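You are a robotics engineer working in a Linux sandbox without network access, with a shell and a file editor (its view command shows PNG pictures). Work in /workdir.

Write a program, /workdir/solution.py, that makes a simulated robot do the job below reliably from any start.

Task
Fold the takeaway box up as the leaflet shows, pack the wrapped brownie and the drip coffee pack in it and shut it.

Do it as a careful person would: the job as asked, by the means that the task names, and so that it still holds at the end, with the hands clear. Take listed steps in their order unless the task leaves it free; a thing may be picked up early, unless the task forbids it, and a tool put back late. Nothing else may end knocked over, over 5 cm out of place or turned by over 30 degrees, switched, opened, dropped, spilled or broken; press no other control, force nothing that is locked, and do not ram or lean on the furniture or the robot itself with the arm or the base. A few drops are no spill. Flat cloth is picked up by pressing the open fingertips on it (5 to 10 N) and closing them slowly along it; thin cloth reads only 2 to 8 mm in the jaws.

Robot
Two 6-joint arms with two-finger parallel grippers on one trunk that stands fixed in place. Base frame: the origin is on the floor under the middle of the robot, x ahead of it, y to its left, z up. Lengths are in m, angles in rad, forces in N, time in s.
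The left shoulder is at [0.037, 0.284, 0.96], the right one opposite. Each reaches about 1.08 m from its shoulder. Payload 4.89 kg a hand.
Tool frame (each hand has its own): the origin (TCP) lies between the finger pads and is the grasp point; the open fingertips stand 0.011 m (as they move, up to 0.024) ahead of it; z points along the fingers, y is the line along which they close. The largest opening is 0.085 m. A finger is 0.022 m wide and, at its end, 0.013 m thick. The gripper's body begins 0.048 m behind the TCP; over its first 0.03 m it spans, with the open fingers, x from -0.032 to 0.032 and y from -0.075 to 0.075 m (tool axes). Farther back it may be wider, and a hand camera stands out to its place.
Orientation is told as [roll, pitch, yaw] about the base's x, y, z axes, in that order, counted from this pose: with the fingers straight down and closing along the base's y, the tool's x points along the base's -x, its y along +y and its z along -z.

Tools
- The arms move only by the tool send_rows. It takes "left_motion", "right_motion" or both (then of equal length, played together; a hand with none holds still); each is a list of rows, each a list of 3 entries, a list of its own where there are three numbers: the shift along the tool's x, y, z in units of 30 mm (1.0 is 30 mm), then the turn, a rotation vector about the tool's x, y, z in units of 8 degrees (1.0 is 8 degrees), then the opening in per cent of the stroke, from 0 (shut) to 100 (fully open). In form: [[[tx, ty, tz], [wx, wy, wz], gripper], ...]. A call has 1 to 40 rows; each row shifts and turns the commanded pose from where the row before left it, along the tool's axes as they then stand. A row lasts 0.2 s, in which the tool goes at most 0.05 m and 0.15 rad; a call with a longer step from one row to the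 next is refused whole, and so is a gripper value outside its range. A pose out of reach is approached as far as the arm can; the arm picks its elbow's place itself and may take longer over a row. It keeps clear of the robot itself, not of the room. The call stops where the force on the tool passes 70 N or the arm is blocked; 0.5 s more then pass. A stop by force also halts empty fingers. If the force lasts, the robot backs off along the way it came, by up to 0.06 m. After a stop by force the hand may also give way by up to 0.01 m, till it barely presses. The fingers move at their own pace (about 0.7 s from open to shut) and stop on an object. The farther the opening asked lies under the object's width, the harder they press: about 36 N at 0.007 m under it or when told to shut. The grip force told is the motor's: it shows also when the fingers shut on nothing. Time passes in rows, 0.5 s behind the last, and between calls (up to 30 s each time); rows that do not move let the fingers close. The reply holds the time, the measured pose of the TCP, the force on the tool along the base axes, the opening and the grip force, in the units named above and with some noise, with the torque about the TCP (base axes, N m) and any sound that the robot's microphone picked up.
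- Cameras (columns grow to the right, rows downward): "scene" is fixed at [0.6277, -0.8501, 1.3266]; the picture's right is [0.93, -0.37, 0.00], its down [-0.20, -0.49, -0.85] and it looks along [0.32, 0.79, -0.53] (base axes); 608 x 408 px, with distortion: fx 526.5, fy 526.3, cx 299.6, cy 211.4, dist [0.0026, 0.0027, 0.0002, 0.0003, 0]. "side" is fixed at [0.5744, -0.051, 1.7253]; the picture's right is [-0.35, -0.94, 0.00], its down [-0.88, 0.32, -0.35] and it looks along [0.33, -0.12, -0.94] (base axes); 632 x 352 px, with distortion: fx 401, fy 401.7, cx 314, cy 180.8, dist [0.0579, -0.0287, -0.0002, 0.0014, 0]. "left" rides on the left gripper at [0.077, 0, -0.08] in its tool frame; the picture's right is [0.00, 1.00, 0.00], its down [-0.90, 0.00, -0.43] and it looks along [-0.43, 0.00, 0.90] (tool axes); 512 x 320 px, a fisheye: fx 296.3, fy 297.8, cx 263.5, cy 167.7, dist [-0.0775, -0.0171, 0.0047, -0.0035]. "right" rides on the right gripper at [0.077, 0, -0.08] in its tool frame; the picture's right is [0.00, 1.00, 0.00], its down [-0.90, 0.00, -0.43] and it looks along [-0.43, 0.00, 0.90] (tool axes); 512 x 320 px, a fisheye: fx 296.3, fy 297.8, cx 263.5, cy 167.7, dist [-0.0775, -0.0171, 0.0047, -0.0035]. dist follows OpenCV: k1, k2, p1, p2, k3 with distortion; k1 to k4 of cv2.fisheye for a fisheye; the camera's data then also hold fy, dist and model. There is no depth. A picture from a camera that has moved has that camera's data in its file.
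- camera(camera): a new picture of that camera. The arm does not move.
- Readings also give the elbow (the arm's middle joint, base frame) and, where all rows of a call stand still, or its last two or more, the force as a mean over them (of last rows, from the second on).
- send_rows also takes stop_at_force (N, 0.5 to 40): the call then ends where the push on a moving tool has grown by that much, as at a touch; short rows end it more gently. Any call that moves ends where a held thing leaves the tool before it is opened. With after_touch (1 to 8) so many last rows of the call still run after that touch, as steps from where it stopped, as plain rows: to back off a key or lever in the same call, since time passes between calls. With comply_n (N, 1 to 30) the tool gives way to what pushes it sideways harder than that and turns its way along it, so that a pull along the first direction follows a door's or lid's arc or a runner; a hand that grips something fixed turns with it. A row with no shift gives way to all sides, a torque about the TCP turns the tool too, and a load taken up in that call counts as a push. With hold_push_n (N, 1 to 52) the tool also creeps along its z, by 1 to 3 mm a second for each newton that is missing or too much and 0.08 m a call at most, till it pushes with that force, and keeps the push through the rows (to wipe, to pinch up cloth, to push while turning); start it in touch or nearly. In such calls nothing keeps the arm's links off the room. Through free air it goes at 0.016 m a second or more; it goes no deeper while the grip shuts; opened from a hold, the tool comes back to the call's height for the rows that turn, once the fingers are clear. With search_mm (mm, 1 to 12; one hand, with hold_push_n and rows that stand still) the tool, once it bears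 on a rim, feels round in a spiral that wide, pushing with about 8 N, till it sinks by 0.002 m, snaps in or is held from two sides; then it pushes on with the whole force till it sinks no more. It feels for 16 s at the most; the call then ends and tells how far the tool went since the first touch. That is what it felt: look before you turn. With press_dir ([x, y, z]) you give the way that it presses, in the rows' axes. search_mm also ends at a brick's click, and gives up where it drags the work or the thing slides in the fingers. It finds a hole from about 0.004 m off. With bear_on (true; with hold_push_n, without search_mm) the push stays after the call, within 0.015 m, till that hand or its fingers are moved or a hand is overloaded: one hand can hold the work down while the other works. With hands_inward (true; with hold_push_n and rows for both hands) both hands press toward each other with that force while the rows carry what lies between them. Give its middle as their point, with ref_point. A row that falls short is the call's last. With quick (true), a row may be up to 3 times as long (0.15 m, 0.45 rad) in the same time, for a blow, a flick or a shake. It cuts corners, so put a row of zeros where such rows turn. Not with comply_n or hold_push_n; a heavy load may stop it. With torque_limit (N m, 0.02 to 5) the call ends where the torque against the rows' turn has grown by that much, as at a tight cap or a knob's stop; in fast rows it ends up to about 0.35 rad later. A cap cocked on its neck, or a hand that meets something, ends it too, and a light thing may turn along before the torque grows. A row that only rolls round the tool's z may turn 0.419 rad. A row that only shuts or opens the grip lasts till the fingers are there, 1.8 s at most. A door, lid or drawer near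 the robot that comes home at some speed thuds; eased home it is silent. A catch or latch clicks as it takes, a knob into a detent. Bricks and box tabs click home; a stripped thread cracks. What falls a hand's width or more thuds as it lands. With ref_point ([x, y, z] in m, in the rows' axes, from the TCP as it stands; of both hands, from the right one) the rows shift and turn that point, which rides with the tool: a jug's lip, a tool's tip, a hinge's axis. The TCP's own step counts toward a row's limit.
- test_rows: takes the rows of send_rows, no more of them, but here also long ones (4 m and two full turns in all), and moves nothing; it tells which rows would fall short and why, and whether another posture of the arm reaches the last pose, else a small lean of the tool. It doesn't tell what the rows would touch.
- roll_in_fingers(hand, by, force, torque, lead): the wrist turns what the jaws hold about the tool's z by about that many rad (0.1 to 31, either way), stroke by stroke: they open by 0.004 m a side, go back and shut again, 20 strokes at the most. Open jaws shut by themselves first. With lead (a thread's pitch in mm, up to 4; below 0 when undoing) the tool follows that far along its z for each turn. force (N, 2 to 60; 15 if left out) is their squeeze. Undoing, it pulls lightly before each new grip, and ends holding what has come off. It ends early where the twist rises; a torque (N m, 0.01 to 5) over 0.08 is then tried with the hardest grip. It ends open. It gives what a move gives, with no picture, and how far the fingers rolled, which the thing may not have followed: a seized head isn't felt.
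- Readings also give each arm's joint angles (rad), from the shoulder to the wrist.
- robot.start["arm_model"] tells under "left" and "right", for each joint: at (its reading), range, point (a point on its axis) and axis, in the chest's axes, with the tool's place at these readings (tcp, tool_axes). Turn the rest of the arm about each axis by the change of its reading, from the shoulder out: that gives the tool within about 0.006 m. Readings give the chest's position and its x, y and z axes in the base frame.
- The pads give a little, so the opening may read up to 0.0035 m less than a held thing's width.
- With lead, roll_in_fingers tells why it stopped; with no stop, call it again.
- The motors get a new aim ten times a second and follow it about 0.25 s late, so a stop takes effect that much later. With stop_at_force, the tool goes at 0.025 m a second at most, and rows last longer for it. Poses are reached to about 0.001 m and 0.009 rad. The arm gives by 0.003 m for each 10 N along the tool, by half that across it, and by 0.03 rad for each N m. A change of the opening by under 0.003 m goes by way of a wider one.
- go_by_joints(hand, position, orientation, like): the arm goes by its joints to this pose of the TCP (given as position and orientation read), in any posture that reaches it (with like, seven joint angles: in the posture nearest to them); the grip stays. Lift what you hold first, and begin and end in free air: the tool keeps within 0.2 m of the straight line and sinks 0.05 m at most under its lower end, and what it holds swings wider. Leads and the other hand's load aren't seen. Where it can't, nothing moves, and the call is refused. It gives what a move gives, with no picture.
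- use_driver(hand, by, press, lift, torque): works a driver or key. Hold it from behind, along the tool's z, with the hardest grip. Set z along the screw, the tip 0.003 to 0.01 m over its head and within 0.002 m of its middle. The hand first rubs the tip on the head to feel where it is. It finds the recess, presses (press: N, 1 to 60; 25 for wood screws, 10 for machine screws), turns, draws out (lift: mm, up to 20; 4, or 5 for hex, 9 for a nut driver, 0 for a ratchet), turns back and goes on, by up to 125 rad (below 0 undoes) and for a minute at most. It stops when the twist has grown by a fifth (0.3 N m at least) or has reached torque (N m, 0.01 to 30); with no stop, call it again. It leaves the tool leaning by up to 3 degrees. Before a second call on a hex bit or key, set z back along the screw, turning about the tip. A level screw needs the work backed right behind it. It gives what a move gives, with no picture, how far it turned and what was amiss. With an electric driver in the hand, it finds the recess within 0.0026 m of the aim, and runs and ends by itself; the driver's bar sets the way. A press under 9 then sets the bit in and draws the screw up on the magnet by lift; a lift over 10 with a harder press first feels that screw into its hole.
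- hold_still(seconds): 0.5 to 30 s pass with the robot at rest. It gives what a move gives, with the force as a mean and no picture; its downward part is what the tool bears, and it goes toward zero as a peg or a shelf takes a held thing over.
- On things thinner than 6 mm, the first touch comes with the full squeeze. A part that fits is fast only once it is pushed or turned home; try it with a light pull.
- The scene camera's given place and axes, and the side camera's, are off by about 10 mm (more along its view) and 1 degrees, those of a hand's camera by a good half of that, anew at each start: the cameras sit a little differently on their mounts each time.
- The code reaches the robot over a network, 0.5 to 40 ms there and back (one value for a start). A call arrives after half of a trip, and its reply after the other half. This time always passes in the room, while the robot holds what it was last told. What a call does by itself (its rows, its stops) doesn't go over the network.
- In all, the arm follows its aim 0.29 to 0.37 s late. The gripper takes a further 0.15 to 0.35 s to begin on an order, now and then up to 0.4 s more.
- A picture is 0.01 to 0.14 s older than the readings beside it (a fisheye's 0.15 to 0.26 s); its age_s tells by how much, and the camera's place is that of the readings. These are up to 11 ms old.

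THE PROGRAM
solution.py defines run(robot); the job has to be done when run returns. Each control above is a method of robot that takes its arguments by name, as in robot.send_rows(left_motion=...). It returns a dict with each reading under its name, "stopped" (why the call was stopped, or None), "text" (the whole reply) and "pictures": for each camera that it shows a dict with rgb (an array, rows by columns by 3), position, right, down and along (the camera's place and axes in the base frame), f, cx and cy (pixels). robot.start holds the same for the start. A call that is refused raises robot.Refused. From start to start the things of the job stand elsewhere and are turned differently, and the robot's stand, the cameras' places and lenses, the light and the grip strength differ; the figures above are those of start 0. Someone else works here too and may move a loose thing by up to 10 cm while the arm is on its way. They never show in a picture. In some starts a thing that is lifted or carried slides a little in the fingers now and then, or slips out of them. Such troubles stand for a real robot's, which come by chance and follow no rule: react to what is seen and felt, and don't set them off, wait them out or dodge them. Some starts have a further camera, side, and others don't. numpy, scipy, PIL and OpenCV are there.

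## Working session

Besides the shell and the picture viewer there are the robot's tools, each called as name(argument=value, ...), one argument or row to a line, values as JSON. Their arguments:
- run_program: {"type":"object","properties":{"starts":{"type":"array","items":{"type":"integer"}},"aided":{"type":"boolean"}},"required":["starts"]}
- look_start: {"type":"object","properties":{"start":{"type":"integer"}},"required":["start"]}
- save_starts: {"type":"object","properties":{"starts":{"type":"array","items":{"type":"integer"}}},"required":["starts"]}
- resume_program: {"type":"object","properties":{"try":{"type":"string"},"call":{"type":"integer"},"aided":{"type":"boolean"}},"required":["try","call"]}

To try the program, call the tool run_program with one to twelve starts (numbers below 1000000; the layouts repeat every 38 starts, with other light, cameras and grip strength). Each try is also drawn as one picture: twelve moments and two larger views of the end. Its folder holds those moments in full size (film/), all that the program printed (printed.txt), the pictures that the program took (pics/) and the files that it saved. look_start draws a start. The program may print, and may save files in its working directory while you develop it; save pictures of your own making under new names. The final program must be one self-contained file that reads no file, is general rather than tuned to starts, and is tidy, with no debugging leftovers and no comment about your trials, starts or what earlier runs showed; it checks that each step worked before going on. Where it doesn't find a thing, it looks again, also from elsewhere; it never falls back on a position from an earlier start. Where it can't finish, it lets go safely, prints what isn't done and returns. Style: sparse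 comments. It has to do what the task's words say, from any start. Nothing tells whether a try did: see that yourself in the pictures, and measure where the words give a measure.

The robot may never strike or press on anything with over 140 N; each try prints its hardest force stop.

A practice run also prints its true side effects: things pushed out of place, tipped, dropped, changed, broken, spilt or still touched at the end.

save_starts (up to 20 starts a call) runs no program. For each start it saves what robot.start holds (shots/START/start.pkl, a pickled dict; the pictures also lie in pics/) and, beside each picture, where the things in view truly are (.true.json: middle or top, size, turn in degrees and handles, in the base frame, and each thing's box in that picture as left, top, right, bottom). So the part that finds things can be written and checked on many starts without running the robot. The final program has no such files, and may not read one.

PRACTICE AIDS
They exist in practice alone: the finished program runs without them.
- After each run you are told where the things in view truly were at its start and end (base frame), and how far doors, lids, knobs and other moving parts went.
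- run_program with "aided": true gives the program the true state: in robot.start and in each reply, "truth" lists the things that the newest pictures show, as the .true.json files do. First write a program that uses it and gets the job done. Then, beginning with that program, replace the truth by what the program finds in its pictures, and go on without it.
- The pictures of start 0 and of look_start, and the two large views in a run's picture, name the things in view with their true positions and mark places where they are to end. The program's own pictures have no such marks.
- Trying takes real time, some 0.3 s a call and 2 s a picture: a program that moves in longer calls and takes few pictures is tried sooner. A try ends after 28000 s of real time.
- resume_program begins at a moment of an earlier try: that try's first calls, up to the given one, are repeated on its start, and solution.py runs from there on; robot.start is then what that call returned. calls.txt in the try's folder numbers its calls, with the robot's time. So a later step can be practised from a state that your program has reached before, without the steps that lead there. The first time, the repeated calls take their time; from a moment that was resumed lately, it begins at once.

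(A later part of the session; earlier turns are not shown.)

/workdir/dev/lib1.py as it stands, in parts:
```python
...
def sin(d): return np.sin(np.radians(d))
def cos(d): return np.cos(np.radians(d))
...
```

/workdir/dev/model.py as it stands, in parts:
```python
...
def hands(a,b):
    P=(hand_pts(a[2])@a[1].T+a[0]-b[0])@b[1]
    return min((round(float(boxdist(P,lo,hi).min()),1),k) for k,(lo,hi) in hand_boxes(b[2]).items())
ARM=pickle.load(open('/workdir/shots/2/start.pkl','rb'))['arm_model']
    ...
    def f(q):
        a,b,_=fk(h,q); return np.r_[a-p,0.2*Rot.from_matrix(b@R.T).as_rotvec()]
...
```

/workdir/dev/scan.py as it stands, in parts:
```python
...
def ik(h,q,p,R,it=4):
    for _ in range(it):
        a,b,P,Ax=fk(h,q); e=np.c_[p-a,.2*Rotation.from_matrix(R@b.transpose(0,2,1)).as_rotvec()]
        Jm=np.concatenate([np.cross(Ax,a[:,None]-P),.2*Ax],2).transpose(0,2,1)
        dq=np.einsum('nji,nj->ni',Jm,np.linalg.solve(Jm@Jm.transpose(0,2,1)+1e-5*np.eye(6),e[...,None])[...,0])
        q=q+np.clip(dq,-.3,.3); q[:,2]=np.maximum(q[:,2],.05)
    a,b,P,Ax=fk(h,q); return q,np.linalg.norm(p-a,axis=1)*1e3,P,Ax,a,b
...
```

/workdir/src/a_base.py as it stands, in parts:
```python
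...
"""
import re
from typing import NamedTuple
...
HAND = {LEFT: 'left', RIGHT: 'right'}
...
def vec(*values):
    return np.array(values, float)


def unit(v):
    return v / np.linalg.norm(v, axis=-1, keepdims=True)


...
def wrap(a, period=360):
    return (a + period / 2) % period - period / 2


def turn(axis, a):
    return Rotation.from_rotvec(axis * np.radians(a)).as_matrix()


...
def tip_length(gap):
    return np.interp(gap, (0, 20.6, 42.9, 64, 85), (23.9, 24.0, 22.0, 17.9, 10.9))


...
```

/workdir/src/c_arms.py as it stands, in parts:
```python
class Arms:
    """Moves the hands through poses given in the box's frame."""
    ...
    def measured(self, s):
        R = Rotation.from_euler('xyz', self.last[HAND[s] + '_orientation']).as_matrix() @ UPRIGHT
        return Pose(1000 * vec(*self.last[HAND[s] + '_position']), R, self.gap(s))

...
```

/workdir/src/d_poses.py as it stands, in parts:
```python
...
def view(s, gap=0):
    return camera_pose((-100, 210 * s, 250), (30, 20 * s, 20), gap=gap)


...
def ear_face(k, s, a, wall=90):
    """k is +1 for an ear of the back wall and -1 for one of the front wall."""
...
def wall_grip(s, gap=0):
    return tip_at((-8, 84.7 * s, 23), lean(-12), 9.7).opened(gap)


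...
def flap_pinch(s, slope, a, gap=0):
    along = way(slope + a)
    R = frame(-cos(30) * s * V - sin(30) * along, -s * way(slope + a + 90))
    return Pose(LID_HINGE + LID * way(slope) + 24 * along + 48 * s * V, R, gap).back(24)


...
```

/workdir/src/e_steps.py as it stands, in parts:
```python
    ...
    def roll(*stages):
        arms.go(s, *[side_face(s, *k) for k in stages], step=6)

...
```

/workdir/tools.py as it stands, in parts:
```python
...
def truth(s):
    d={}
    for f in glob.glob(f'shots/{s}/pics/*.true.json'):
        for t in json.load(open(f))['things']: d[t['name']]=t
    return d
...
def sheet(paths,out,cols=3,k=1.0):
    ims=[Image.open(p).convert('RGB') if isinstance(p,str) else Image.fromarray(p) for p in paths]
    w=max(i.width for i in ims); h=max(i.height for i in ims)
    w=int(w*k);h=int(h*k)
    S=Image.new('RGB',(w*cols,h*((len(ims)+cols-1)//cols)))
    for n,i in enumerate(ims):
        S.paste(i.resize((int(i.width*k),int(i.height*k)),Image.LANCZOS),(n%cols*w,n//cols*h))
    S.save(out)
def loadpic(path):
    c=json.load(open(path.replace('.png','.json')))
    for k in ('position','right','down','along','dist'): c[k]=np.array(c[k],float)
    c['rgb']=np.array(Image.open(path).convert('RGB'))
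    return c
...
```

```bash
cd /workdir; mkdir -p v; python -c "
from tools import *
sheet([f'shots/{s}/pics/000_{c}.png' for s in (0,1,8) for c in ('scene','left','right')],'v/a.png',3,0.9)
import os
print([s for s in range(38) if os.path.exists(f'shots/{s}/pics/000_side.png')])
for s in range(38):
    T=truth(s); b=T['takeaway box']; f=lambda t:(round(t['centre'][0]*1000),round(t['centre'][1]*1000),t['yaw']) if t else None
    print(s,f(b),round(b['foot_top_z'][0]*1000),f(T.get('wrapped brownie')),f(T.get('drip coffee pack')))
"; cat dev/scan.py
```

```text
[0, 1, 2, 3, 4, 5, 6, 7, 8, 9, 10, 11, 12, 13, 14, 15, 16, 17, 18, 19, 20, 21, 22, 23, 24, 25, 26, 27, 28, 29, 30, 31, 32, 33, 34, 35, 36, 37]
0 (798, -142, -90.0) 748 (897, 130, -33.0) (986, -415, 157.0)
1 (629, -205, -45.0) 748 (475, 31, 77.0) (917, -178, -150.0)
2 (750, -40, -90.0) 748 (855, 251, 109.0) (904, -250, -167.0)
3 (749, -42, -90.0) 748 (930, 197, -26.0) (842, -310, 5.0)
4 (700, -134, -45.0) 748 (652, 172, 13.0) (974, -125, 54.0)
5 (750, -40, -90.0) 748 (889, 197, -171.0) (899, -322, 82.0)
6 (750, 60, -90.0) 748 (937, 242, 83.0) (937, -161, 70.0)
7 (757, -5, -70.0) 748 (834, 246, -16.0) (865, -306, -132.0)
8 (832, 4, 139.0) 748 (890, 211, -96.0) (869, -306, -152.0)
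9 (743, 62, -89.0) 748 (857, 238, -18.0) (940, -194, -95.0)
10 (770, -66, -72.0) 748 (806, 243, -91.0) (942, -233, 12.0)
11 (750, -90, -90.0) 748 (939, 178, -28.0) (948, -281, 161.0)
12 (742, -38, -89.0) 748 (787, 227, 133.0) (957, -276, -115.0)
13 (793, -139, -91.0) 748 (886, 155, -86.0) (993, -352, -73.0)
14 (737, 58, -90.0) 748 (815, 349, 152.0) (889, -171, 144.0)
15 (750, 10, -90.0) 748 (909, 290, -110.0) (838, -266, 121.0)
16 (800, 10, -90.0) 748 (1013, 208, -128.0) (921, -247, 37.0)
17 (746, -34, -89.0) 748 (842, 249, 123.0) (854, -259, -1.0)
18 (744, 49, -90.0) 748 (884, 277, 175.0) (928, -188, 155.0)
19 (800, 10, -90.0) 748 (872, 296, -9.0) (992, -231, 104.0)
20 (750, 60, -90.0) 748 (957, 269, -82.0) (864, -208, 149.0)
21 (747, 40, -84.0) 748 (967, 276, 149.0) (864, -237, -170.0)
22 (750, -40, -90.0) 748 (934, 233, 59.0) (897, -310, -106.0)
23 (750, 10, -90.0) 748 (885, 276, -91.0) (939, -258, -31.0)
24 (750, -140, -90.0) 748 (910, 95, -130.0) (933, -352, -79.0)
25 (800, 10, -90.0) 748 (879, 241, 92.0) (961, -259, 174.0)
26 (740, 63, -91.0) 748 (900, 287, 39.0) (887, -214, -82.0)
27 (750, -43, -90.0) 748 (853, 209, -124.0) (911, -264, 98.0)
28 (719, 41, -91.0) 748 (904, 273, 32.0) (886, -198, -60.0)
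29 (750, -140, -90.0) 748 (918, 102, -161.0) (896, -404, 58.0)
30 (750, -40, -90.0) 748 (882, 231, 107.0) (966, -238, 86.0)
31 (800, 10, -90.0) 748 (894, 208, 94.0) (1021, -182, 1.0)
32 (748, -33, -89.0) 748 (928, 172, -9.0) (847, -313, -109.0)
33 (800, -40, -90.0) 748 (942, 249, -133.0) (997, -259, 19.0)
34 (743, 47, -90.0) 748 (883, 265, -79.0) (891, -178, 166.0)
35 (750, -140, -90.0) 748 (905, 73, 100.0) (923, -422, 78.0)
36 (750, 60, -90.0) 748 (847, 301, -111.0) (848, -230, 80.0)
37 (750, -90, -90.0) 748 (866, 148, -152.0) (923, -287, 164.0)
import sys; sys.path[:0]=['/workdir','/workdir/dev']
from mock import *
import model as M
J=M.J
def rod(ax,a):
    K=np.array([[0,-ax[2],ax[1]],[ax[2],0,-ax[0]],[-ax[1],ax[0],0]])
    return np.eye(3)+np.sin(a)[:,None,None]*K+(1-np.cos(a))[:,None,None]*(K@K)
def fk(h,q):
    m=M.ARM[h]; n=len(q); R=np.tile(np.eye(3),(n,1,1)); t=np.tile(vec(0,0,.96),(n,1)); P=[];Ax=[]
    for i,j in enumerate(J):
        p=vec(*m['point'][j]); ax=unit(vec(*m['axis'][j])); P.append(R@p+t); Ax.append(R@ax)
        Rj=rod(ax,q[:,i]-m['at'][j]); t=np.einsum('nij,nj->ni',R,p-Rj@p)+t; R=R@Rj
    return R@vec(*m['tcp'])+t,R@np.array(m['tool_axes']).T,np.stack(P,1),np.stack(Ax,1)
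def ik(h,q,p,R,it=4):
    for _ in range(it):
        a,b,P,Ax=fk(h,q); e=np.c_[p-a,.2*Rotation.from_matrix(R@b.transpose(0,2,1)).as_rotvec()]
        Jm=np.concatenate([np.cross(Ax,a[:,None]-P),.2*Ax],2).transpose(0,2,1)
        dq=np.einsum('nji,nj->ni',Jm,np.linalg.solve(Jm@Jm.transpose(0,2,1)+1e-5*np.eye(6),e[...,None])[...,0])
        q=q+np.clip(dq,-.3,.3); q[:,2]=np.maximum(q[:,2],.05)
    a,b,P,Ax=fk(h,q); return q,np.linalg.norm(p-a,axis=1)*1e3,P,Ax,a,b
def body(P,Ax,a,b):
    seg=lambda x,y,n,r:[(x+(y-x)*k,r) for k in np.linspace(0,1,n)]
    return seg(P[:,1],P[:,2],6,.06)+seg(P[:,2],P[:,3],9,.05)+seg(P[:,3],P[:,4],2,.05)+seg(P[:,4],P[:,5],2,.05)+seg(P[:,5],a-b[:,:,2]*.12,3,.045)
def scan(G,m,skip=('pack',)):
    G=np.array(G,float); n=len(G); Q=rod(Z,np.radians(G[:,2])); O=np.c_[G[:,:2],np.full(n,748)]
    q={s:np.tile(np.array(M.ARM[h]['at'])[J],(n,1)) for s,h in HAND.items()}; B={}; out={}
    def note(k,v,tag):
        o=out.setdefault(k,[np.full(n,1e9),np.full(n,'',object)]); w=v<o[0]; o[0][w]=v[w]; o[1][w]=tag
    for i,(tag,P,moved) in enumerate(m.log):
        for s,h in HAND.items():
            if s not in moved and i: continue
            q0=q[s]; q[s],e,*r=ik(h,q[s],(O+Q@P[s].p)/1e3,Q@P[s].R,30 if not i else 3); B[s]=body(*r)
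            if tag.startswith(skip) or i<3: continue
            t=tag[:9]+h[0]
            note('elb',np.degrees(q[s][:,2])-e,t); note('wr',np.degrees(np.arcsin(np.abs(np.sin(q[s][:,4])))),t); note('dq',-np.degrees(np.abs(q[s]-q0).max(1)),t)
            note('low',np.min([(p[:,2]-r_)*1e3-748 for p,r_ in B[s][:-2]],0),t)
        if i%2==0 and not tag.startswith(skip):
            a=np.stack([p for p,_ in B[1]],1); b=np.stack([p for p,_ in B[-1]],1); r=np.array([r for _,r in B[1]])
            note('arms',(np.linalg.norm(a[:,:,None]-b[:,None],axis=3)-r[:,None]-r).min((1,2))*1e3,tag[:9])
    return out
if __name__=='__main__':
    m=dry(); G=eval(sys.argv[1]); out=scan(G,m)
    for i,g in enumerate(G): print(g,' '.join(f'{k}={v[0][i]:.0f}({v[1][i]})' for k,v in out.items()))
```

View /workdir/v/a.png

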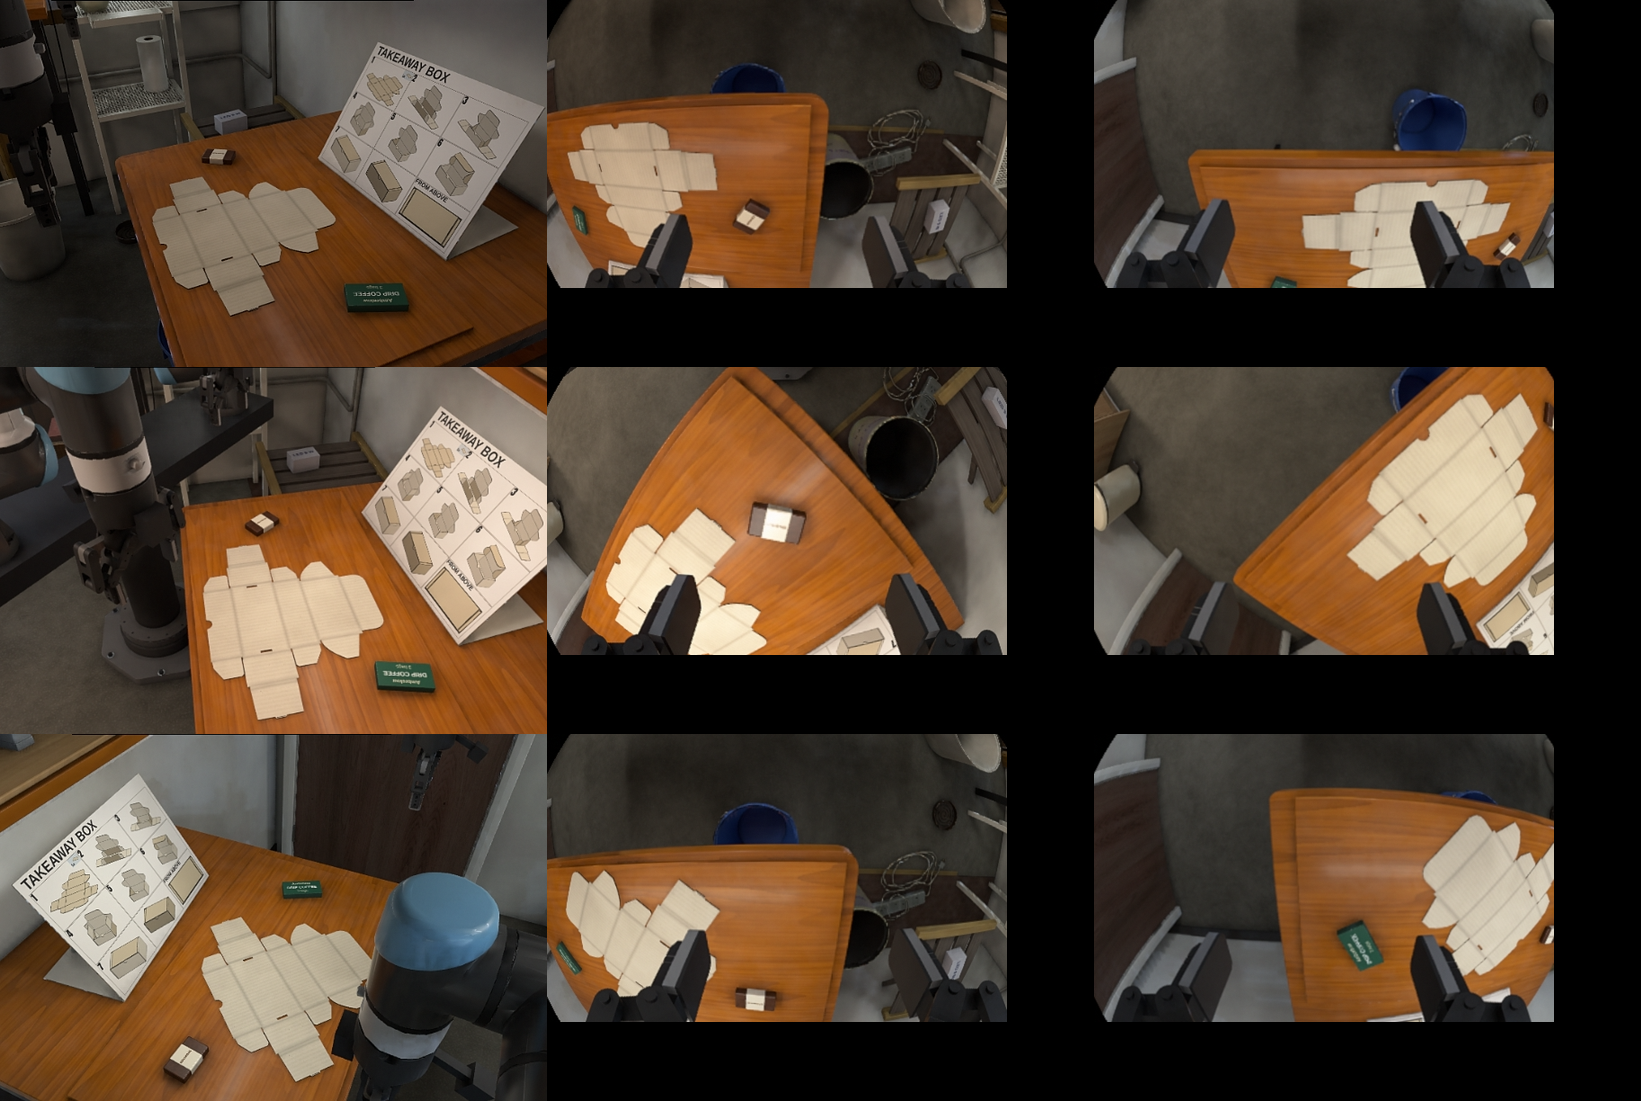

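```bash
cd /workdir; for r in runs/*; do n=$(ls $r/pics/*.png 2>/dev/null | wc -l); [ $n -gt 4 ] && echo -n "$r:$n "; done; echo; ls runs/063_start2 runs/063_start2/pics; cat runs/063_start2/pics/*left.json | head -c 1200; cat mk.sh
```

```text
runs/003_start2:18 runs/004_start2:14 runs/005_start2:9 runs/006_start2:7 runs/007_start2:6 runs/014_start2:6 runs/018_start2:5 runs/019_start2:7 runs/020_start2:5 runs/021_start2:6 runs/037_start2:6 runs/042_start2:7 runs/043_start2:7 runs/047_start2:5 runs/048_start2:5 runs/052_start2:5 runs/054_start2:7 runs/055_start2:6 runs/056_start2:6 runs/057_start2:10 runs/058_start2:5 runs/059_start2:10 
runs/063_start2:
calls.txt
film
film.png
pics
printed.txt
solution.py

runs/063_start2/pics:
418_side.json
418_side.png
426_scene.json
426_scene.png
439_scene.json
439_scene.png
#!/bin/bash
(cat dev/lib1.py dev/plan.py dev/job.py; python3 -c "import sys; print('STEPS =', sys.argv[1:])" "$@") > solution.py
python3 -m py_compile solution.pycat: 'runs/063_start2/pics/*left.json': No such file or directory
```

```bash
cd /workdir; ls runs/054_start2/pics runs/057_start2/pics runs/059_start2/pics runs/043_start2/pics| tr '\n' ' '; python - <<'E'
from tools import *
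import glob
P=[p for r in ('043','054','057','059') for p in sorted(glob.glob(f'runs/{r}_start2/pics/*.png')) if 'left' in p or 'right' in p][:4]+[sorted(glob.glob('runs/057_start2/pics/*scene.png'))[-1],sorted(glob.glob('runs/063_start2/pics/*scene.png'))[-1]]
print(P)
ims=[]
for p in P:
    a=np.array(Image.open(p).convert('RGB')); f=cv2.GaussianBlur(a.astype(np.float32),(0,0),.7)
    r=(f[...,2]+3)/(f[...,0]+3); g=cv2.applyColorMap(np.clip(r*200,0,255).astype(np.uint8),cv2.COLORMAP_TURBO)[...,::-1]
    ims+=[a,np.ascontiguousarray(g)]
sheet(ims,'v/a.png',4,0.8)
E
```

```text
runs/043_start2/pics: 000_left.json 000_left.png 000_right.json 000_right.png 000_scene.json 000_scene.png 000_side.json 000_side.png 037_scene.json 037_scene.png 049_scene.json 049_scene.png 084_side.json 084_side.png  runs/054_start2/pics: 116_side.json 116_side.png 167_side.json 167_side.png 190_side.json 190_side.png 216_side.json 216_side.png 234_side.json 234_side.png 236_scene.json 236_scene.png 237_right.json 237_right.png  runs/057_start2/pics: 304_right.json 304_right.png 305_side.json 305_side.png 312_right.json 312_right.png 318_right.json 318_right.png 320_side.json 320_side.png 327_left.json 327_left.png 332_left.json 332_left.png 334_side.json 334_side.png 347_scene.json 347_scene.png 365_scene.json 365_scene.png  runs/059_start2/pics: 305_right.json 305_right.png 308_side.json 308_side.png 320_right.json 320_right.png 326_right.json 326_right.png 328_side.json 328_side.png 340_left.json 340_left.png 346_left.json 346_left.png 348_side.json 348_side.png 359_scene.json 359_scene.png 378_scene.json 378_scene.png ['runs/043_start2/pics/000_left.png', 'runs/043_start2/pics/000_right.png', 'runs/054_start2/pics/237_right.png', 'runs/057_start2/pics/304_right.png', 'runs/057_start2/pics/365_scene.png',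 'runs/063_start2/pics/439_scene.png']
```

View /workdir/v/a.png

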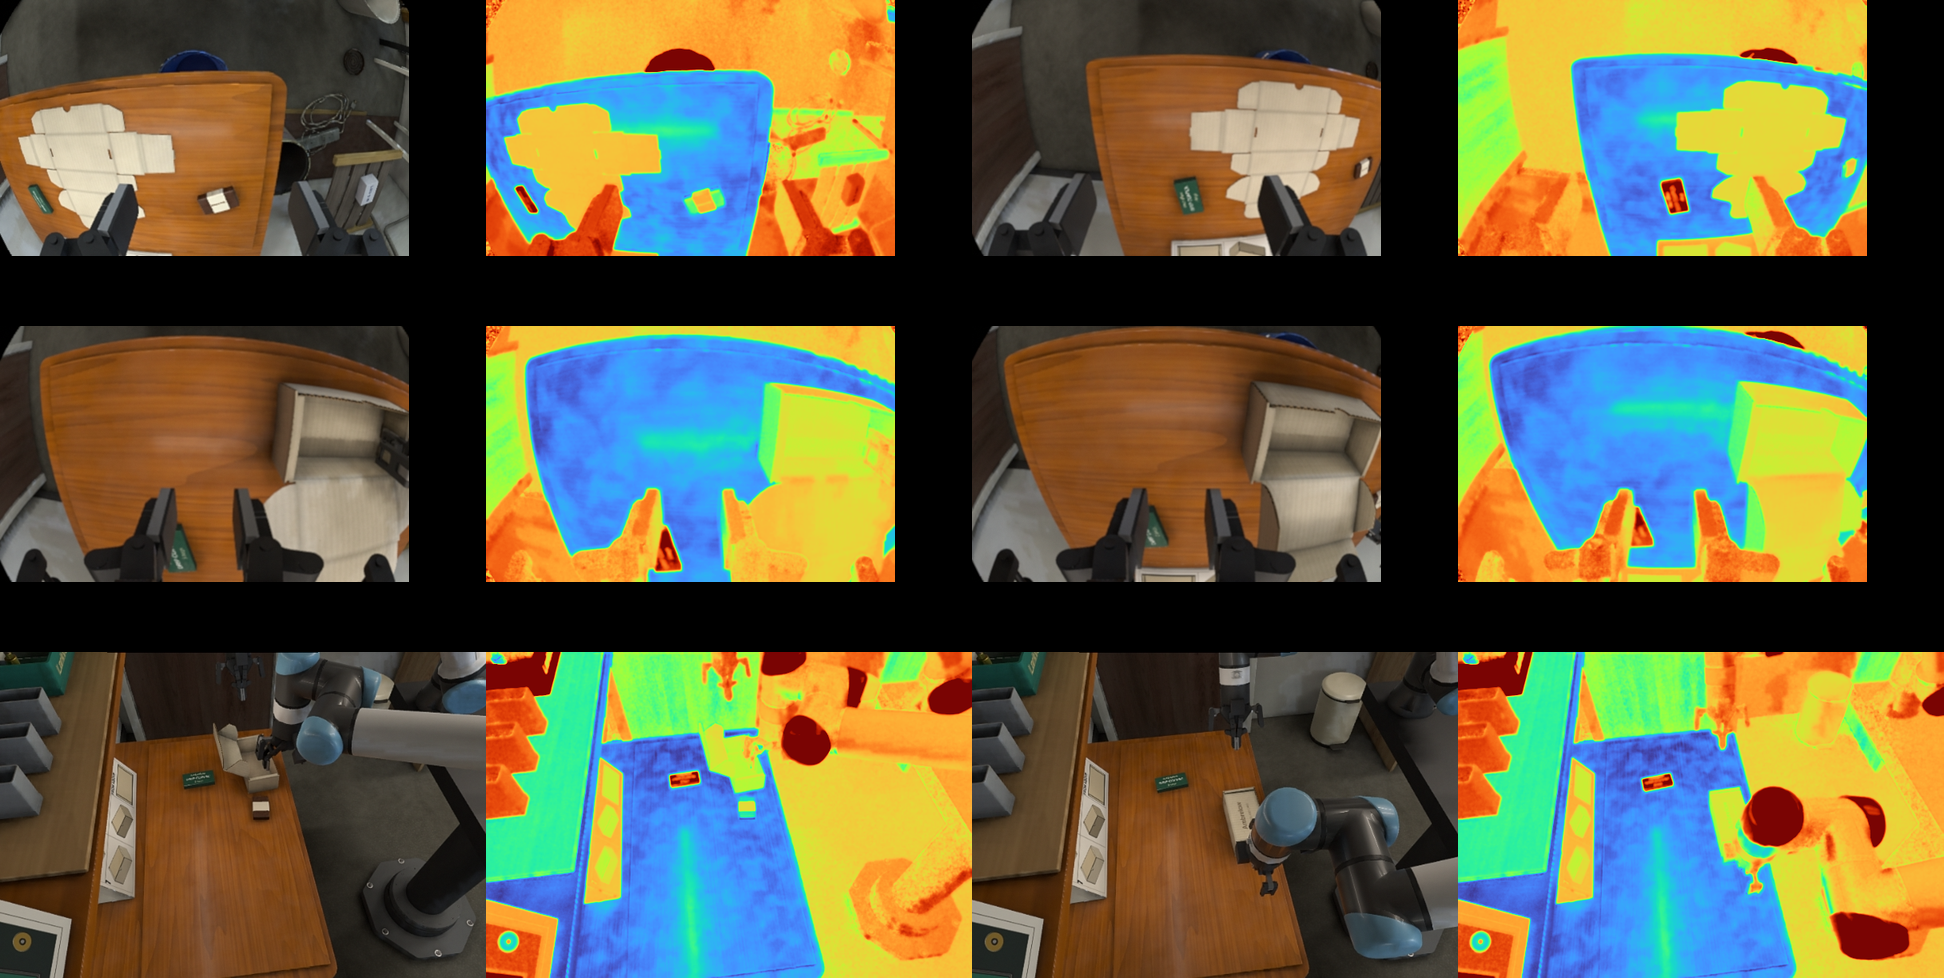

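```bash
cd /workdir; cat > src/b_vision.py <<'E'
HALF = 1.5
SIZES = {'coffee': (95, 48, 16), 'brownie': (75, 46, 17)}
HAND_BALLS = ((0, 0, -75, 50), (0, 0, -130, 48), (0, 0, -190, 55), (0, 0, -260, 62), (65, 0, -100, 40))


def mirrored(*half):
    return [*half, *[(u, -v) for u, v in reversed(half)]]


def slab(outline, height):
    return vec(*[(*point, z) for z in (0, height) for point in outline])


def make_panels():
    """Each panel's parent, crease direction and corners in the flat blank; the first lies on its crease."""
    panels = {'floor': (None, U, mirrored((-44, 88), (44, 88))),
              'front': ('floor', V, mirrored((-44, 86.5), (-102.3, 86.5))),
              'back': ('floor', -V, mirrored((44, 86.5), (102, 86.5))),
              'lid': ('back', -V, mirrored((102, 78), (186.5, 78))),
              'flap': ('lid', -V, mirrored((186.5, 73), (222, 73), (233, 66), (238, 53)))}
    ear = vec((46.5, 85), (100.5, 85), (100, 101), (84, 125.5), (46.5, 125.5))
    for s in HAND:
        for key, parent, outline in (
                (('ear', -1, s), 'front', ear * (-1, 1)), (('ear', 1, s), 'back', ear),
                (('outer', s), 'floor', vec((-45.5, 88), (45.5, 88), (45.5, 146.3), (-45.5, 146.3))),
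                (('top', s), ('outer', s), vec((-42, 146.3), (42, 146.3), (42, 153), (-42, 153))),
                (('inner', s), ('top', s), vec((-41.5, 153), (41.5, 153), (38.5, 209.5), (-38.5, 209.5))),
                (('wing', s), 'lid', vec((104, 77), (179, 77), (163, 127), (150, 125), (128, 113), (111, 95)))):
            panels[key] = (parent, s * U, outline * (1, s))
    return {key: (parent, axis, slab(outline, 2 * HALF)) for key, (parent, axis, outline) in panels.items()}


PANELS = make_panels()


def placing(state):
    return turn(Z, state['yaw']), vec(state['x'], state['y'], state['z'])


def box_shape(state):
    frames, solids = {None: placing(state)}, []
    for key, (parent, axis, corners) in PANELS.items():
        R, origin = frames[parent]
        if state.get(key):
            pivot, fold = corners[0] + HALF * Z, turn(axis, state[key])
            R, origin = R @ fold, origin + R @ (pivot - fold @ pivot)
        frames[key] = R, origin
        solids.append(corners @ R.T + origin)
    return solids


def item_shape(state):
    (length, width, height), (R, origin) = state['size'], placing(state)
    return [slab(mirrored((-length / 2, width / 2), (length / 2, width / 2)), height) @ R.T + origin]


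def sample(image, points):
    points = points.astype(np.float32)
    return cv2.remap(image, points[..., 0], points[..., 1], cv2.INTER_LINEAR)


def fill(image, points, value=1):
    cv2.fillConvexPoly(image, cv2.convexHull(np.int32(np.clip(points, -2000, 2000) * 16)), value, shift=4)


class Picture:
    """An undistorted picture. Its layer `pale` is +1 on card and packs, -1 on wood and 0 where it cannot tell."""

    def __init__(self, camera, data, mounts, hands):
        self.camera, self.mounts, self.f = camera, mounts, data['f']
        self.eye, self.axes = 1000 * vec(*data['position']), vec(data['right'], data['down'], data['along'])
        fisheye = data.get('model') == 'fisheye'
        size = np.int32(vec(*data['rgb'].shape[1::-1]) * (1.55 if fisheye else 1))
        self.centre = size / 2
        lens = vec((self.f, 0, data['cx']), (0, data.get('fy', self.f), data['cy']), (0, 0, 1))
        ideal = vec((self.f, 0, self.centre[0]), (0, self.f, self.centre[1]), (0, 0, 1))
        maps = (cv2.fisheye if fisheye else cv2).initUndistortRectifyMap(
            lens, vec(*data.get('dist', [0] * 4)), np.eye(3), ideal, tuple(size.tolist()), cv2.CV_32FC1)
        rgb = cv2.remap(cv2.GaussianBlur(np.float32(data['rgb']), (0, 0), 0.6), *maps, cv2.INTER_LINEAR)
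        self.red, self.green, blue = cv2.split(rgb + 3)
        self.ratio = np.minimum(blue / self.red, 1)
        self.known = cv2.erode(np.float32(rgb.sum(2) > 25), np.ones((3, 3)))
        for s, hand in hands.items():
            self.hide(hand, HAND[s] == camera)
        warmth = self.red - blue
        wood = np.median(np.append(warmth[self.ratio < 0.35], 100))
        self.pale = self.known * np.float32(np.clip(np.minimum((self.ratio - 0.45) / 0.08, (0.75 - warmth / wood) / 0.1), -1, 1))

    def hide(self, hand, own):
        half = hand.gap / 2
        fingers = [(0, side * y, z, r) for side in HAND for y, z, r in (
            (half + 5, tip_length(hand.gap) - 9, 17), (half + 7, 0, 18), (half + 16, -20, 24), (half / 3 + 42, -48, 28))]
        for *centre, radius in fingers + ([] if own else list(HAND_BALLS)):
            rim = hand.p + hand.R @ centre + radius * vec(*map(heading, range(0, 360, 30))) @ self.axes
            if (rim[0] - self.eye) @ self.axes[2] > 10:
                fill(self.known, self.project(rim), 0)

    def project(self, points, trial=None):
        mounts = self.mounts | (trial or {})
        error = vec(*[mounts.get((self.camera, i), 0) for i in range(6)])
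        local = ((points - self.eye) @ self.axes.T - error[:3]) @ turn(error[3:], 1)
        return self.centre + self.f * local[..., :2] / np.maximum(local[..., 2:], 5)

    def outline(self, solids):
        mask = np.zeros_like(self.pale)
        for solid in solids:
            fill(mask, self.project(solid))
        return mask

    def edges(self, solids, reach):
        """Pairs points of the silhouette with the nearest steps from wood to something paler."""
        corners, rows, first = self.project(np.vstack(solids)), [], 0
        for solid in solids:
            hull = first + cv2.convexHull(np.float32(corners[first:first + len(solid)]), returnPoints=False)[:, 0]
            for i, j in zip(hull, np.roll(hull, -1)):
                count = min(int(np.linalg.norm(corners[j] - corners[i]) / 5), 100)
                rows += [(i, j, (n + 0.5) / count) for n in range(count)]
            first += len(solid)
        i, j, t = vec(*rows or [(0, 1, 0)]).T
        blend = np.eye(first)[np.int32(i)] * (1 - t[:, None]) + np.eye(first)[np.int32(j)] * t[:, None]
        points, normals = self.project(blend @ np.vstack(solids)), unit(corners[np.int32(j)] - corners[np.int32(i)])[:, ::-1] * (1, -1)
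        offsets = np.arange(-reach - 3, reach + 3.1, 0.5)
        lines = points[:, None] + offsets[:, None] * normals[:, None]
        ratio, pale = sample(self.ratio, lines), sample(self.pale, lines)
        step = (ratio[:, 4:-8] - ratio[:, 8:-4]) * (pale[:, :-12] > 0) * (pale[:, 12:] < 0)
        best = np.argmax(step * np.exp(-(offsets[6:-6] / reach) ** 2), axis=1)
        near = step * (np.abs(np.arange(step.shape[1]) - best[:, None]) < 4)
        weights = np.maximum(near - near.max(1, keepdims=True) / 2, 1e-9)
        found = points + normals * (weights @ offsets[6:-6] / weights.sum(1))[:, None]
        outside = points[:, None] + vec((2,), (4,)) * normals[:, None]
        visible = (sample(self.outline(solids), outside).max(1) < 0.5) & (np.abs(pale[:, [2 * reach, -2 * reach - 1]]).min(1) > 0.2)
        keep = visible & (near.max(1) > 0.07)
        return blend[keep], normals[keep], found[keep], visible.sum()


def refine(pictures, shape, state, spreads, reaches=(12, 8, 5, 3)):
    """Fits the values named in spreads. Returns the new state and each picture's share of silhouette that fits."""
    keys, scales = list(spreads), vec(*spreads.values())
    start, x = vec(*[state.get(key, 0) for key in keys]), np.zeros(len(keys))

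    def trial(x):
        return state | dict(zip(keys, start + x * scales))

    def misfits(x):
        values = trial(x)
        corners = np.vstack(shape(values))
        return [((picture.project(blend @ corners, values) - found) * normals).sum(1)
                + (picture.mounts | values).get((picture.camera, 'blur'), 0)
                for picture, (blend, normals, found, _) in zip(pictures, pairs)]

    for reach in reaches:
        pairs = [picture.edges(shape(trial(x)), reach) for picture in pictures]
        misfit = np.concatenate(misfits(x))
        slopes = np.column_stack([np.concatenate(misfits(x + 0.01 * e)) - misfit for e in np.eye(len(x))]) / 0.01
        change = np.zeros(len(x))
        for width in reach * vec(1, 0.6, 0.4, 0.3, 0.3):
            weighted = slopes.T / (1 + ((misfit + slopes @ change) / width) ** 2) ** 2 / 2
            change = -np.linalg.solve(weighted @ slopes + np.eye(len(x)), weighted @ misfit + x)
        x = x + change
    return trial(x), [(np.abs(misfit) < 1.5).sum() / (pair[3] + 10) for misfit, pair in zip(misfits(x), pairs)]


def scan(pictures, shape, state, ranges, cost=0):
    """Tries a grid of values for the one whose silhouette covers most card and least wood."""
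    def merit(values):
        solids = shape(state | values)
        return (sum(np.vdot(picture.outline(solids), picture.pale) for picture in pictures)
                - cost * sum(abs(value - state[key]) for key, value in values.items()))
    return state | max((dict(zip(ranges, values)) for values in product(*ranges.values())), key=merit)


def ground(centre, radius, z, cell):
    steps = np.arange(-radius, radius + 1, cell)
    return np.stack(np.broadcast_arrays(centre[0] + steps, centre[1] + steps[:, None], z), axis=-1)


def search(layers, shape, state, grids, yaws):
    """Finds where the shape, seen from above, lies on the layers with a rim of wood around it."""
    cell, best = grids[0][0, 1, 0] - grids[0][0, 0, 0], (-np.inf, None)
    plans = [sum(sample(layer, picture.project(grid)) for picture, layer in layers) for grid in grids]
    for yaw in yaws:
        solids = shape(state | {'x': 0, 'y': 0, 'z': 0, 'yaw': yaw})
        radius = int(np.abs(np.vstack(solids)).max() / cell) + 6
        inside = np.zeros((2 * radius + 1,) * 2, np.float32)
        for solid in solids:
            fill(inside, solid[:, :2] / cell + radius)
        rim = cv2.dilate(inside, np.ones((9, 9))) - cv2.dilate(inside, np.ones((3, 3)))
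        for grid, plan in zip(grids, plans):
            match = np.minimum(*[cv2.filter2D(plan, -1, kernel, borderType=cv2.BORDER_CONSTANT)
                                 for kernel in (inside / inside.sum(), -rim / rim.sum())])
            if match.max() > best[0]:
                best = match.max(), state | dict(zip('xyz', grid.reshape(-1, 3)[match.argmax()]), yaw=yaw)
    return best


E
sed -i 's/^import re$/import re\nfrom itertools import product/' src/a_base.py
sed -i '/^HALF = 1.5$/d' src/d_poses.py
cat > dev/S.py <<'E'
import sys,types,glob,os
S=sys.modules[__name__]
for _f in sorted(glob.glob('/workdir/src/*.py')): exec(compile(open(_f).read(),_f,'exec'),S.__dict__)
E
cat > dev/t1.py <<'E'
import sys,time,pickle; sys.path[:0]=['/workdir','/workdir/dev']
from S import *
import tools,types
def load(n,cams=('scene','left','right')):
    st=pickle.load(open(f'/workdir/shots/{n}/start.pkl','rb')); arms=Arms(types.SimpleNamespace(start=st))
    return [Picture(c,st['pictures'][c],{}, {s:arms.measured(s) for s in HAND}) for c in cams]
def draw(p,solids=None,pairs=None):
    im=np.dstack([p.red,p.green,p.red*p.ratio]).clip(0,255)*.75; im[...,2]+=60*(p.pale>0); im[...,1]+=40*(p.known==0); im=np.ascontiguousarray(im.clip(0,255).astype(np.uint8))
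    for s in solids or []: cv2.polylines(im,[cv2.convexHull(np.int32(np.clip(p.project(s),-2000,2000)*16))],True,(255,0,0),1,cv2.LINE_AA,4)
    if pairs is not None:
        for q in pairs[2]: cv2.circle(im,tuple(np.int32(q*16).tolist()),16,(0,255,0),-1,cv2.LINE_AA,4)
    return im
if __name__=='__main__':
  ims=[]
  for n in range(38):
    t=time.time(); P=load(n); T=tools.truth(n); b=T['takeaway box']
    sc,st=search([(p,p.pale) for p in P],box_shape,{},[ground((750,0),560,z,8) for z in range(600,901,20)],range(0,360,10))
    t1=time.time()-t
    sp={'x':20,'y':20,'z':20,'yaw':8}|{(c,i):(10 if c=='scene' else 6)*(1 if i<3 else .1) for c in ('scene','left','right') for i in range(6)}
    s2,sh=refine(P,box_shape,st,sp,(20,12,8,5,3))
    e=lambda s:np.round([s['x']-b['centre'][0]*1e3,s['y']-b['centre'][1]*1e3,s['z']-748,wrap(s['yaw']-b['yaw']-90)],1)
    print(n,round(float(sc),2),e(st),e(s2),np.round(sh,2),round(t1,1),round(time.time()-t,1))
    if n in (1,8):
        for p in P: p.mounts=s2; ims.append(draw(p,box_shape(s2),p.edges(box_shape(s2),3)))
  tools.sheet(ims,'v/a.png',3,.8)
E
python dev/t1.py
```

```text
0 1.77 [ 8. 14. 12.  0.] [ 5.  -4.2  5.4  0. ] [0.17 0.87 0.76] 4.0 4.2
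1 1.95 [ 9. 21. -8.  5.] [0.8 3.1 7.  0.2] [0.28 0.86 0.74] 3.9 4.1
2 2.04 [ 0.  0. -8.  0.] [ 0.2 -1.1  2.4 -0.1] [0.25 0.48 0.87] 3.8 4.1
3 1.79 [  1. -14.  -8.   0.] [-1.  -4.2 -2.6  0.3] [0.84 0.26 0.87] 3.6 3.8
4 1.71 [ 10.   6. -28.   5.] [ 0.8 -5.  -6.   0.1] [0.27 0.34 0.88] 3.7 4.0
5 1.94 [ 0.  8. -8.  0.] [-2.3 -2.4  1.9 -0.3] [0.39 0.89 0.62] 3.3 3.5
6 1.73 [16.  4. -8.  0.] [ 1.9 -4.6  7.1 -0. ] [0.83 0.89 0.86] 3.8 4.0
7 1.55 [-15.  -3.  12.   0.] [-4.  -1.  12.1 -0.2] [0.12 0.85 0.5 ] 3.7 3.9
8 1.72 [14.  4. -8.  1.] [-2.3 -1.6  4.   0.4] [0.73 0.25 0.83] 3.4 3.6
9 1.44 [15. 10. -8. -1.] [ 3.3 -1.2 -5.3 -0.2] [0.11 0.76 0.87] 2.6 2.8
10 1.67 [12. -6. -8.  2.] [ 5.2  1.7  5.9 -0.3] [0.52 0.35 0.8 ] 3.6 3.9
11 2.05 [  8. -14.  -8.   0.] [-4.  -2.  -0.1 -0. ] [0.2  0.81 0.71] 2.6 2.8
12 1.94 [ 0. -2. -8. -1.] [ 0.7 -2.   0.5 -0.3] [0.73 0.86 0.88] 3.0 3.2
13 1.88 [ 21.   3. -28.   1.] [-0.4 -0.2  9.4 -0.2] [0.07 0.83 0.76] 2.8 2.9
14 1.97 [  5. -10.  -8.   0.] [-2.3 -3.5 -0.9 -0. ] [0.45 0.42 0.8 ] 3.7 4.0
15 2.06 [ 0. -2. 12.  0.] [-1.3 -2.8 11.4 -0. ] [0.45 0.87 0.86] 3.8 4.0
16 1.93 [ 6.  6. -8.  0.] [-5.6 -2.5 -1.   0.1] [0.2  0.61 0.72] 3.7 3.9
17 1.9 [ 4. -6. 12. -1.] [-0.6 -1.7  7.8 -0.1] [0.24 0.69 0.87] 3.8 4.0
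18 1.9 [-2.  7. -8.  0.] [-2.3  4.4 -0.3  0.3] [0.5  0.83 0.68] 3.9 4.1
19 1.35 [ 22. -26.  12.   0.] [ 0.2 -8.4 11.4 -0.3] [0.04 0.85 0.74] 3.6 3.7
20 2.17 [ 16.  -4. -28.   0.] [ 2.9  0.4 -6.1  0.4] [0.87 0.86 0.75] 2.7 2.8
21 1.78 [ 19.   0. -28.   4.] [-2.  -6.4 -4.2  0.2] [0.07 0.78 0.86] 3.2 3.4
22 1.91 [ 0.  0. -8.  0.] [-0.1  1.7  3.1  0.4] [0.85 0.73 0.8 ] 3.6 3.8
23 2.0 [ 8.  6. -8.  0.] [-2.1  4.1  8.6 -0.2] [0.31 0.68 0.84] 3.9 4.1
24 1.79 [ 0.  4. -8.  0.] [-1.8 -2.1 -2.8 -0.3] [0.34 0.74 0.88] 3.7 3.9
25 1.54 [  6. -18.  -8.   0.] [-3.3 -1.3  7.1 -0.4] [0.85 0.88 0.76] 4.0 4.3
26 1.87 [18. 17. -8.  1.] [ 6.1  0.3 -2.6  0.2] [0.07 0.13 0.71] 3.2 3.5
27 2.03 [ 8. -5. -8.  0.] [ 3.  -3.2  3.9  0.2] [0.87 0.88 0.88] 4.0 4.2
28 1.46 [ -1. -17.  12.   1.] [-2.2 -5.3  1.1 -0.5] [0.28 0.78 0.81] 4.0 4.2
29 2.06 [ 0. -4. -8.  0.] [-3.3  0.6  4.8  0.1] [0.42 0.6  0.68] 3.9 4.2
30 1.55 [ 0.  0. -8.  0.] [ 3.5  1.8 -3.7 -0.2] [0.81 0.74 0.83] 3.9 4.1
31 1.68 [-2. 14. -8.  0.] [-1.6  7.3  4.2  0.5] [0.25 0.84 0.81] 4.0 4.4
32 1.7 [ 18.   9. -28.  -1.] [  4.5  -0.7 -10.4  -0.1] [0.66 0.64 0.87] 3.9 4.1
33 1.53 [-2.  8. -8.  0.] [-0.3  4.  -2.4  0.3] [0.84 0.74 0.87] 4.3 4.5
34 1.85 [ 7. -7. -8.  0.] [-3.8 -2.4  6.4  0.6] [0.05 0.78 0.83] 3.9 4.3
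35 1.92 [ 0. -4. -8.  0.] [-1.9  0.7  9.3  0.2] [0.86 0.57 0.82] 4.0 4.3
36 1.38 [ 0.  4. -8.  0.] [-1.5 -2.   2.3  0.4] [0.04 0.69 0.85] 3.8 3.9
37 1.83 [ 0. 10. -8.  0.] [-3.7 -1.2  5.1 -0.2] [0.51 0.58 0.72] 3.3 3.6
```

View /workdir/v/a.png

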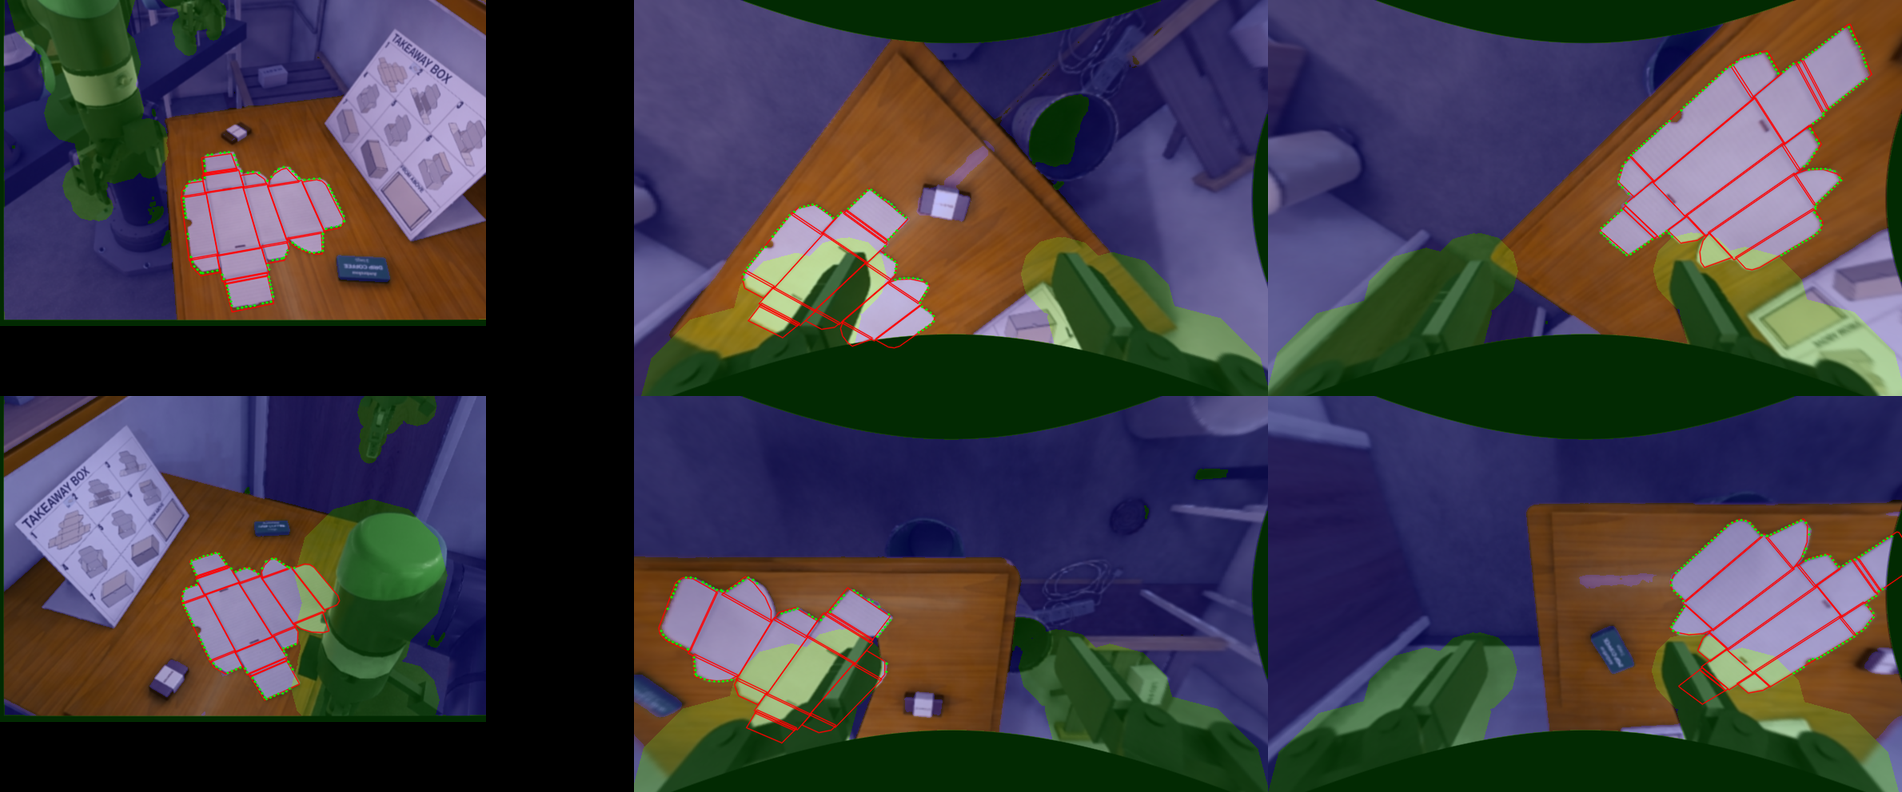

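```bash
cd /workdir; python - <<'E'
import re
p='src/b_vision.py'; t=open(p).read()
t=t.replace("""HAND_BALLS = ((0, 0, -75, 50), (0, 0, -130, 48), (0, 0, -190, 55), (0, 0, -260, 62), (65, 0, -100, 40))
""","""HAND_BODY = (((-60, 45), (-46, 46), (-200, -45)), ((-55, 55), (-55, 55), (-290, -190)), ((30, 100), (-26, 26), (-130, -72)))
""")
t=t.replace("""    def __init__(self, camera, data, mounts, hands):
        self.camera, self.mounts, self.f = camera, mounts, data['f']
        self.eye, self.axes = 1000 * vec(*data['position']), vec(data['right'], data['down'], data['along'])
""","""    def __init__(self, camera, data, mounts, hands):
        self.camera, self.f = camera, data['f']
        self.place = 1000 * vec(*data['position']), vec(data['right'], data['down'], data['along'])
        self.mount(mounts)
""")
a=t.index("    def hide("); b=t.index("    def outline(")
t=t[:a]+'''    def mount(self, values):
        """Corrects the camera's place, axes and blur by the values known for it."""
        if (self.camera, 0) in values or not hasattr(self, 'eye'):
            error, (eye, axes) = vec(*[values.get((self.camera, i), 0) for i in range(7)]), self.place
            self.eye, self.axes, self.blur = eye + error[:3] @ axes, turn(error[3:6], 1) @ axes, error[6]

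    def hide(self, hand, own):
        half, tip = hand.gap / 2, tip_length(hand.gap)
        blocks = [((-x, x), side * vec(*y), z) for side in HAND for x, y, z in (
            (15, (half - 4, half + 17), (tip - 45, tip + 4)), (17, (half, half + 37), (-45, tip - 27)), (22, (0, 78), (-80, -38)))]
        for block in blocks + ([] if own else list(HAND_BODY)):
            corners = hand.p + vec(*product(*block)) @ hand.R.T
            if ((corners - self.eye) @ self.axes[2]).max() > 20:
                fill(self.known, self.project(corners), 0)

    def project(self, points):
        local = (points - self.eye) @ self.axes.T
        return self.centre + self.f * local[..., :2] / np.maximum(local[..., 2:], 5)

'''+t[b:]
t=t.replace("""        return state | dict(zip(keys, start + x * scales))

    def misfits(x):
        values = trial(x)
        corners = np.vstack(shape(values))
        return [((picture.project(blend @ corners, values) - found) * normals).sum(1)
                + (picture.mounts | values).get((picture.camera, 'blur'), 0)
                for""","""        values = state | dict(zip(keys, start + x * scales))
        for picture in pictures:
            picture.mount(values)
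        return values

    def misfits(x):
        corners = np.vstack(shape(trial(x)))
        return [((picture.project(blend @ corners) - found) * normals).sum(1) + picture.blur
                for""")
t=t.replace("        pairs = [picture.edges(shape(trial(x)), reach) for picture in pictures]","        solids = shape(trial(x))\n        pairs = [picture.edges(solids, reach) for picture in pictures]")
open(p,'w').write(t)
E
sed -i 's/for p in P: p.mounts=s2; ims/for p in P: ims/; s/for n in range(38)/for n in (0,1,7,8,19,26,36)/' dev/t1.py; python dev/t1.py
python - <<'E'
import sys; sys.path[:0]=['/workdir','/workdir/dev']
from scan import *
def stretch(s,p,R):
    tool=R[...,2]; wrist=p-242*tool-vec(60,420*s,960)
    az=np.arctan2(wrist[...,1],wrist[...,0])+s*np.arcsin(133/np.hypot(wrist[...,0],wrist[...,1]))
    side=np.stack([-np.sin(az),np.cos(az),0*az],-1); link=np.cross(tool,side)
    span=wrist-99.7*unit(link)+133*s*side
    return np.linalg.norm(span,axis=-1),np.degrees(np.arcsin(np.linalg.norm(link,axis=-1)))
for s,h in HAND.items():
  for P in (flap_pinch(s,47,0),ear_face(1,s,-50),view(s),wall_grip(s)):
    p=P.p+(700,-40,748); q,e,Pp,*_=ik(h,np.array(M.ARM[h]['at'])[J][None],p[None]/1e3,P.R[None],60)
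    print(np.round(stretch(s,p,P.R),1),round(np.sqrt(425**2+392**2+2*425*392*np.cos(q[0,2])),1),np.degrees(q[0]).round(),e.round(1))
E
```

```text
0 1.72 [ 8. 22. 12.  0.] [ 3.9 -3.3  3.9 -0.1] [0.88 0.85 0.8 ] 3.9 4.1
1 1.92 [ 9. 21. -8.  5.] [ 0.   1.8  5.6 -0. ] [0.85 0.81 0.89] 3.9 4.2
7 1.45 [-7. 13. -8.  0.] [-4.2  1.3  9.5 -0.1] [0.86 0.87 0.59] 3.9 4.1
8 1.61 [14. -4. -8.  1.] [-2.3 -2.1  3.5  0.2] [0.82 0.81 0.84] 3.5 3.7
19 1.35 [ 22. -50.  -8.   0.] [  3.2 -10.7   7.   -0.2] [0.87 0.87 0.62] 3.7 3.9
26 1.82 [18.  9. -8.  1.] [ 4.  -1.7  1.1  0.4] [0.87 0.88 0.85] 3.8 4.0
36 1.36 [ -8.  12. -28. -10.] [-3.  -0.3  3.4  0.2] [0.85 0.88 0.83] 3.7 3.8Traceback (most recent call last):
  File "<stdin>", line 10, in <module>
  File "<string>", line 71, in ear_face
NameError: name 'HALF' is not defined
```

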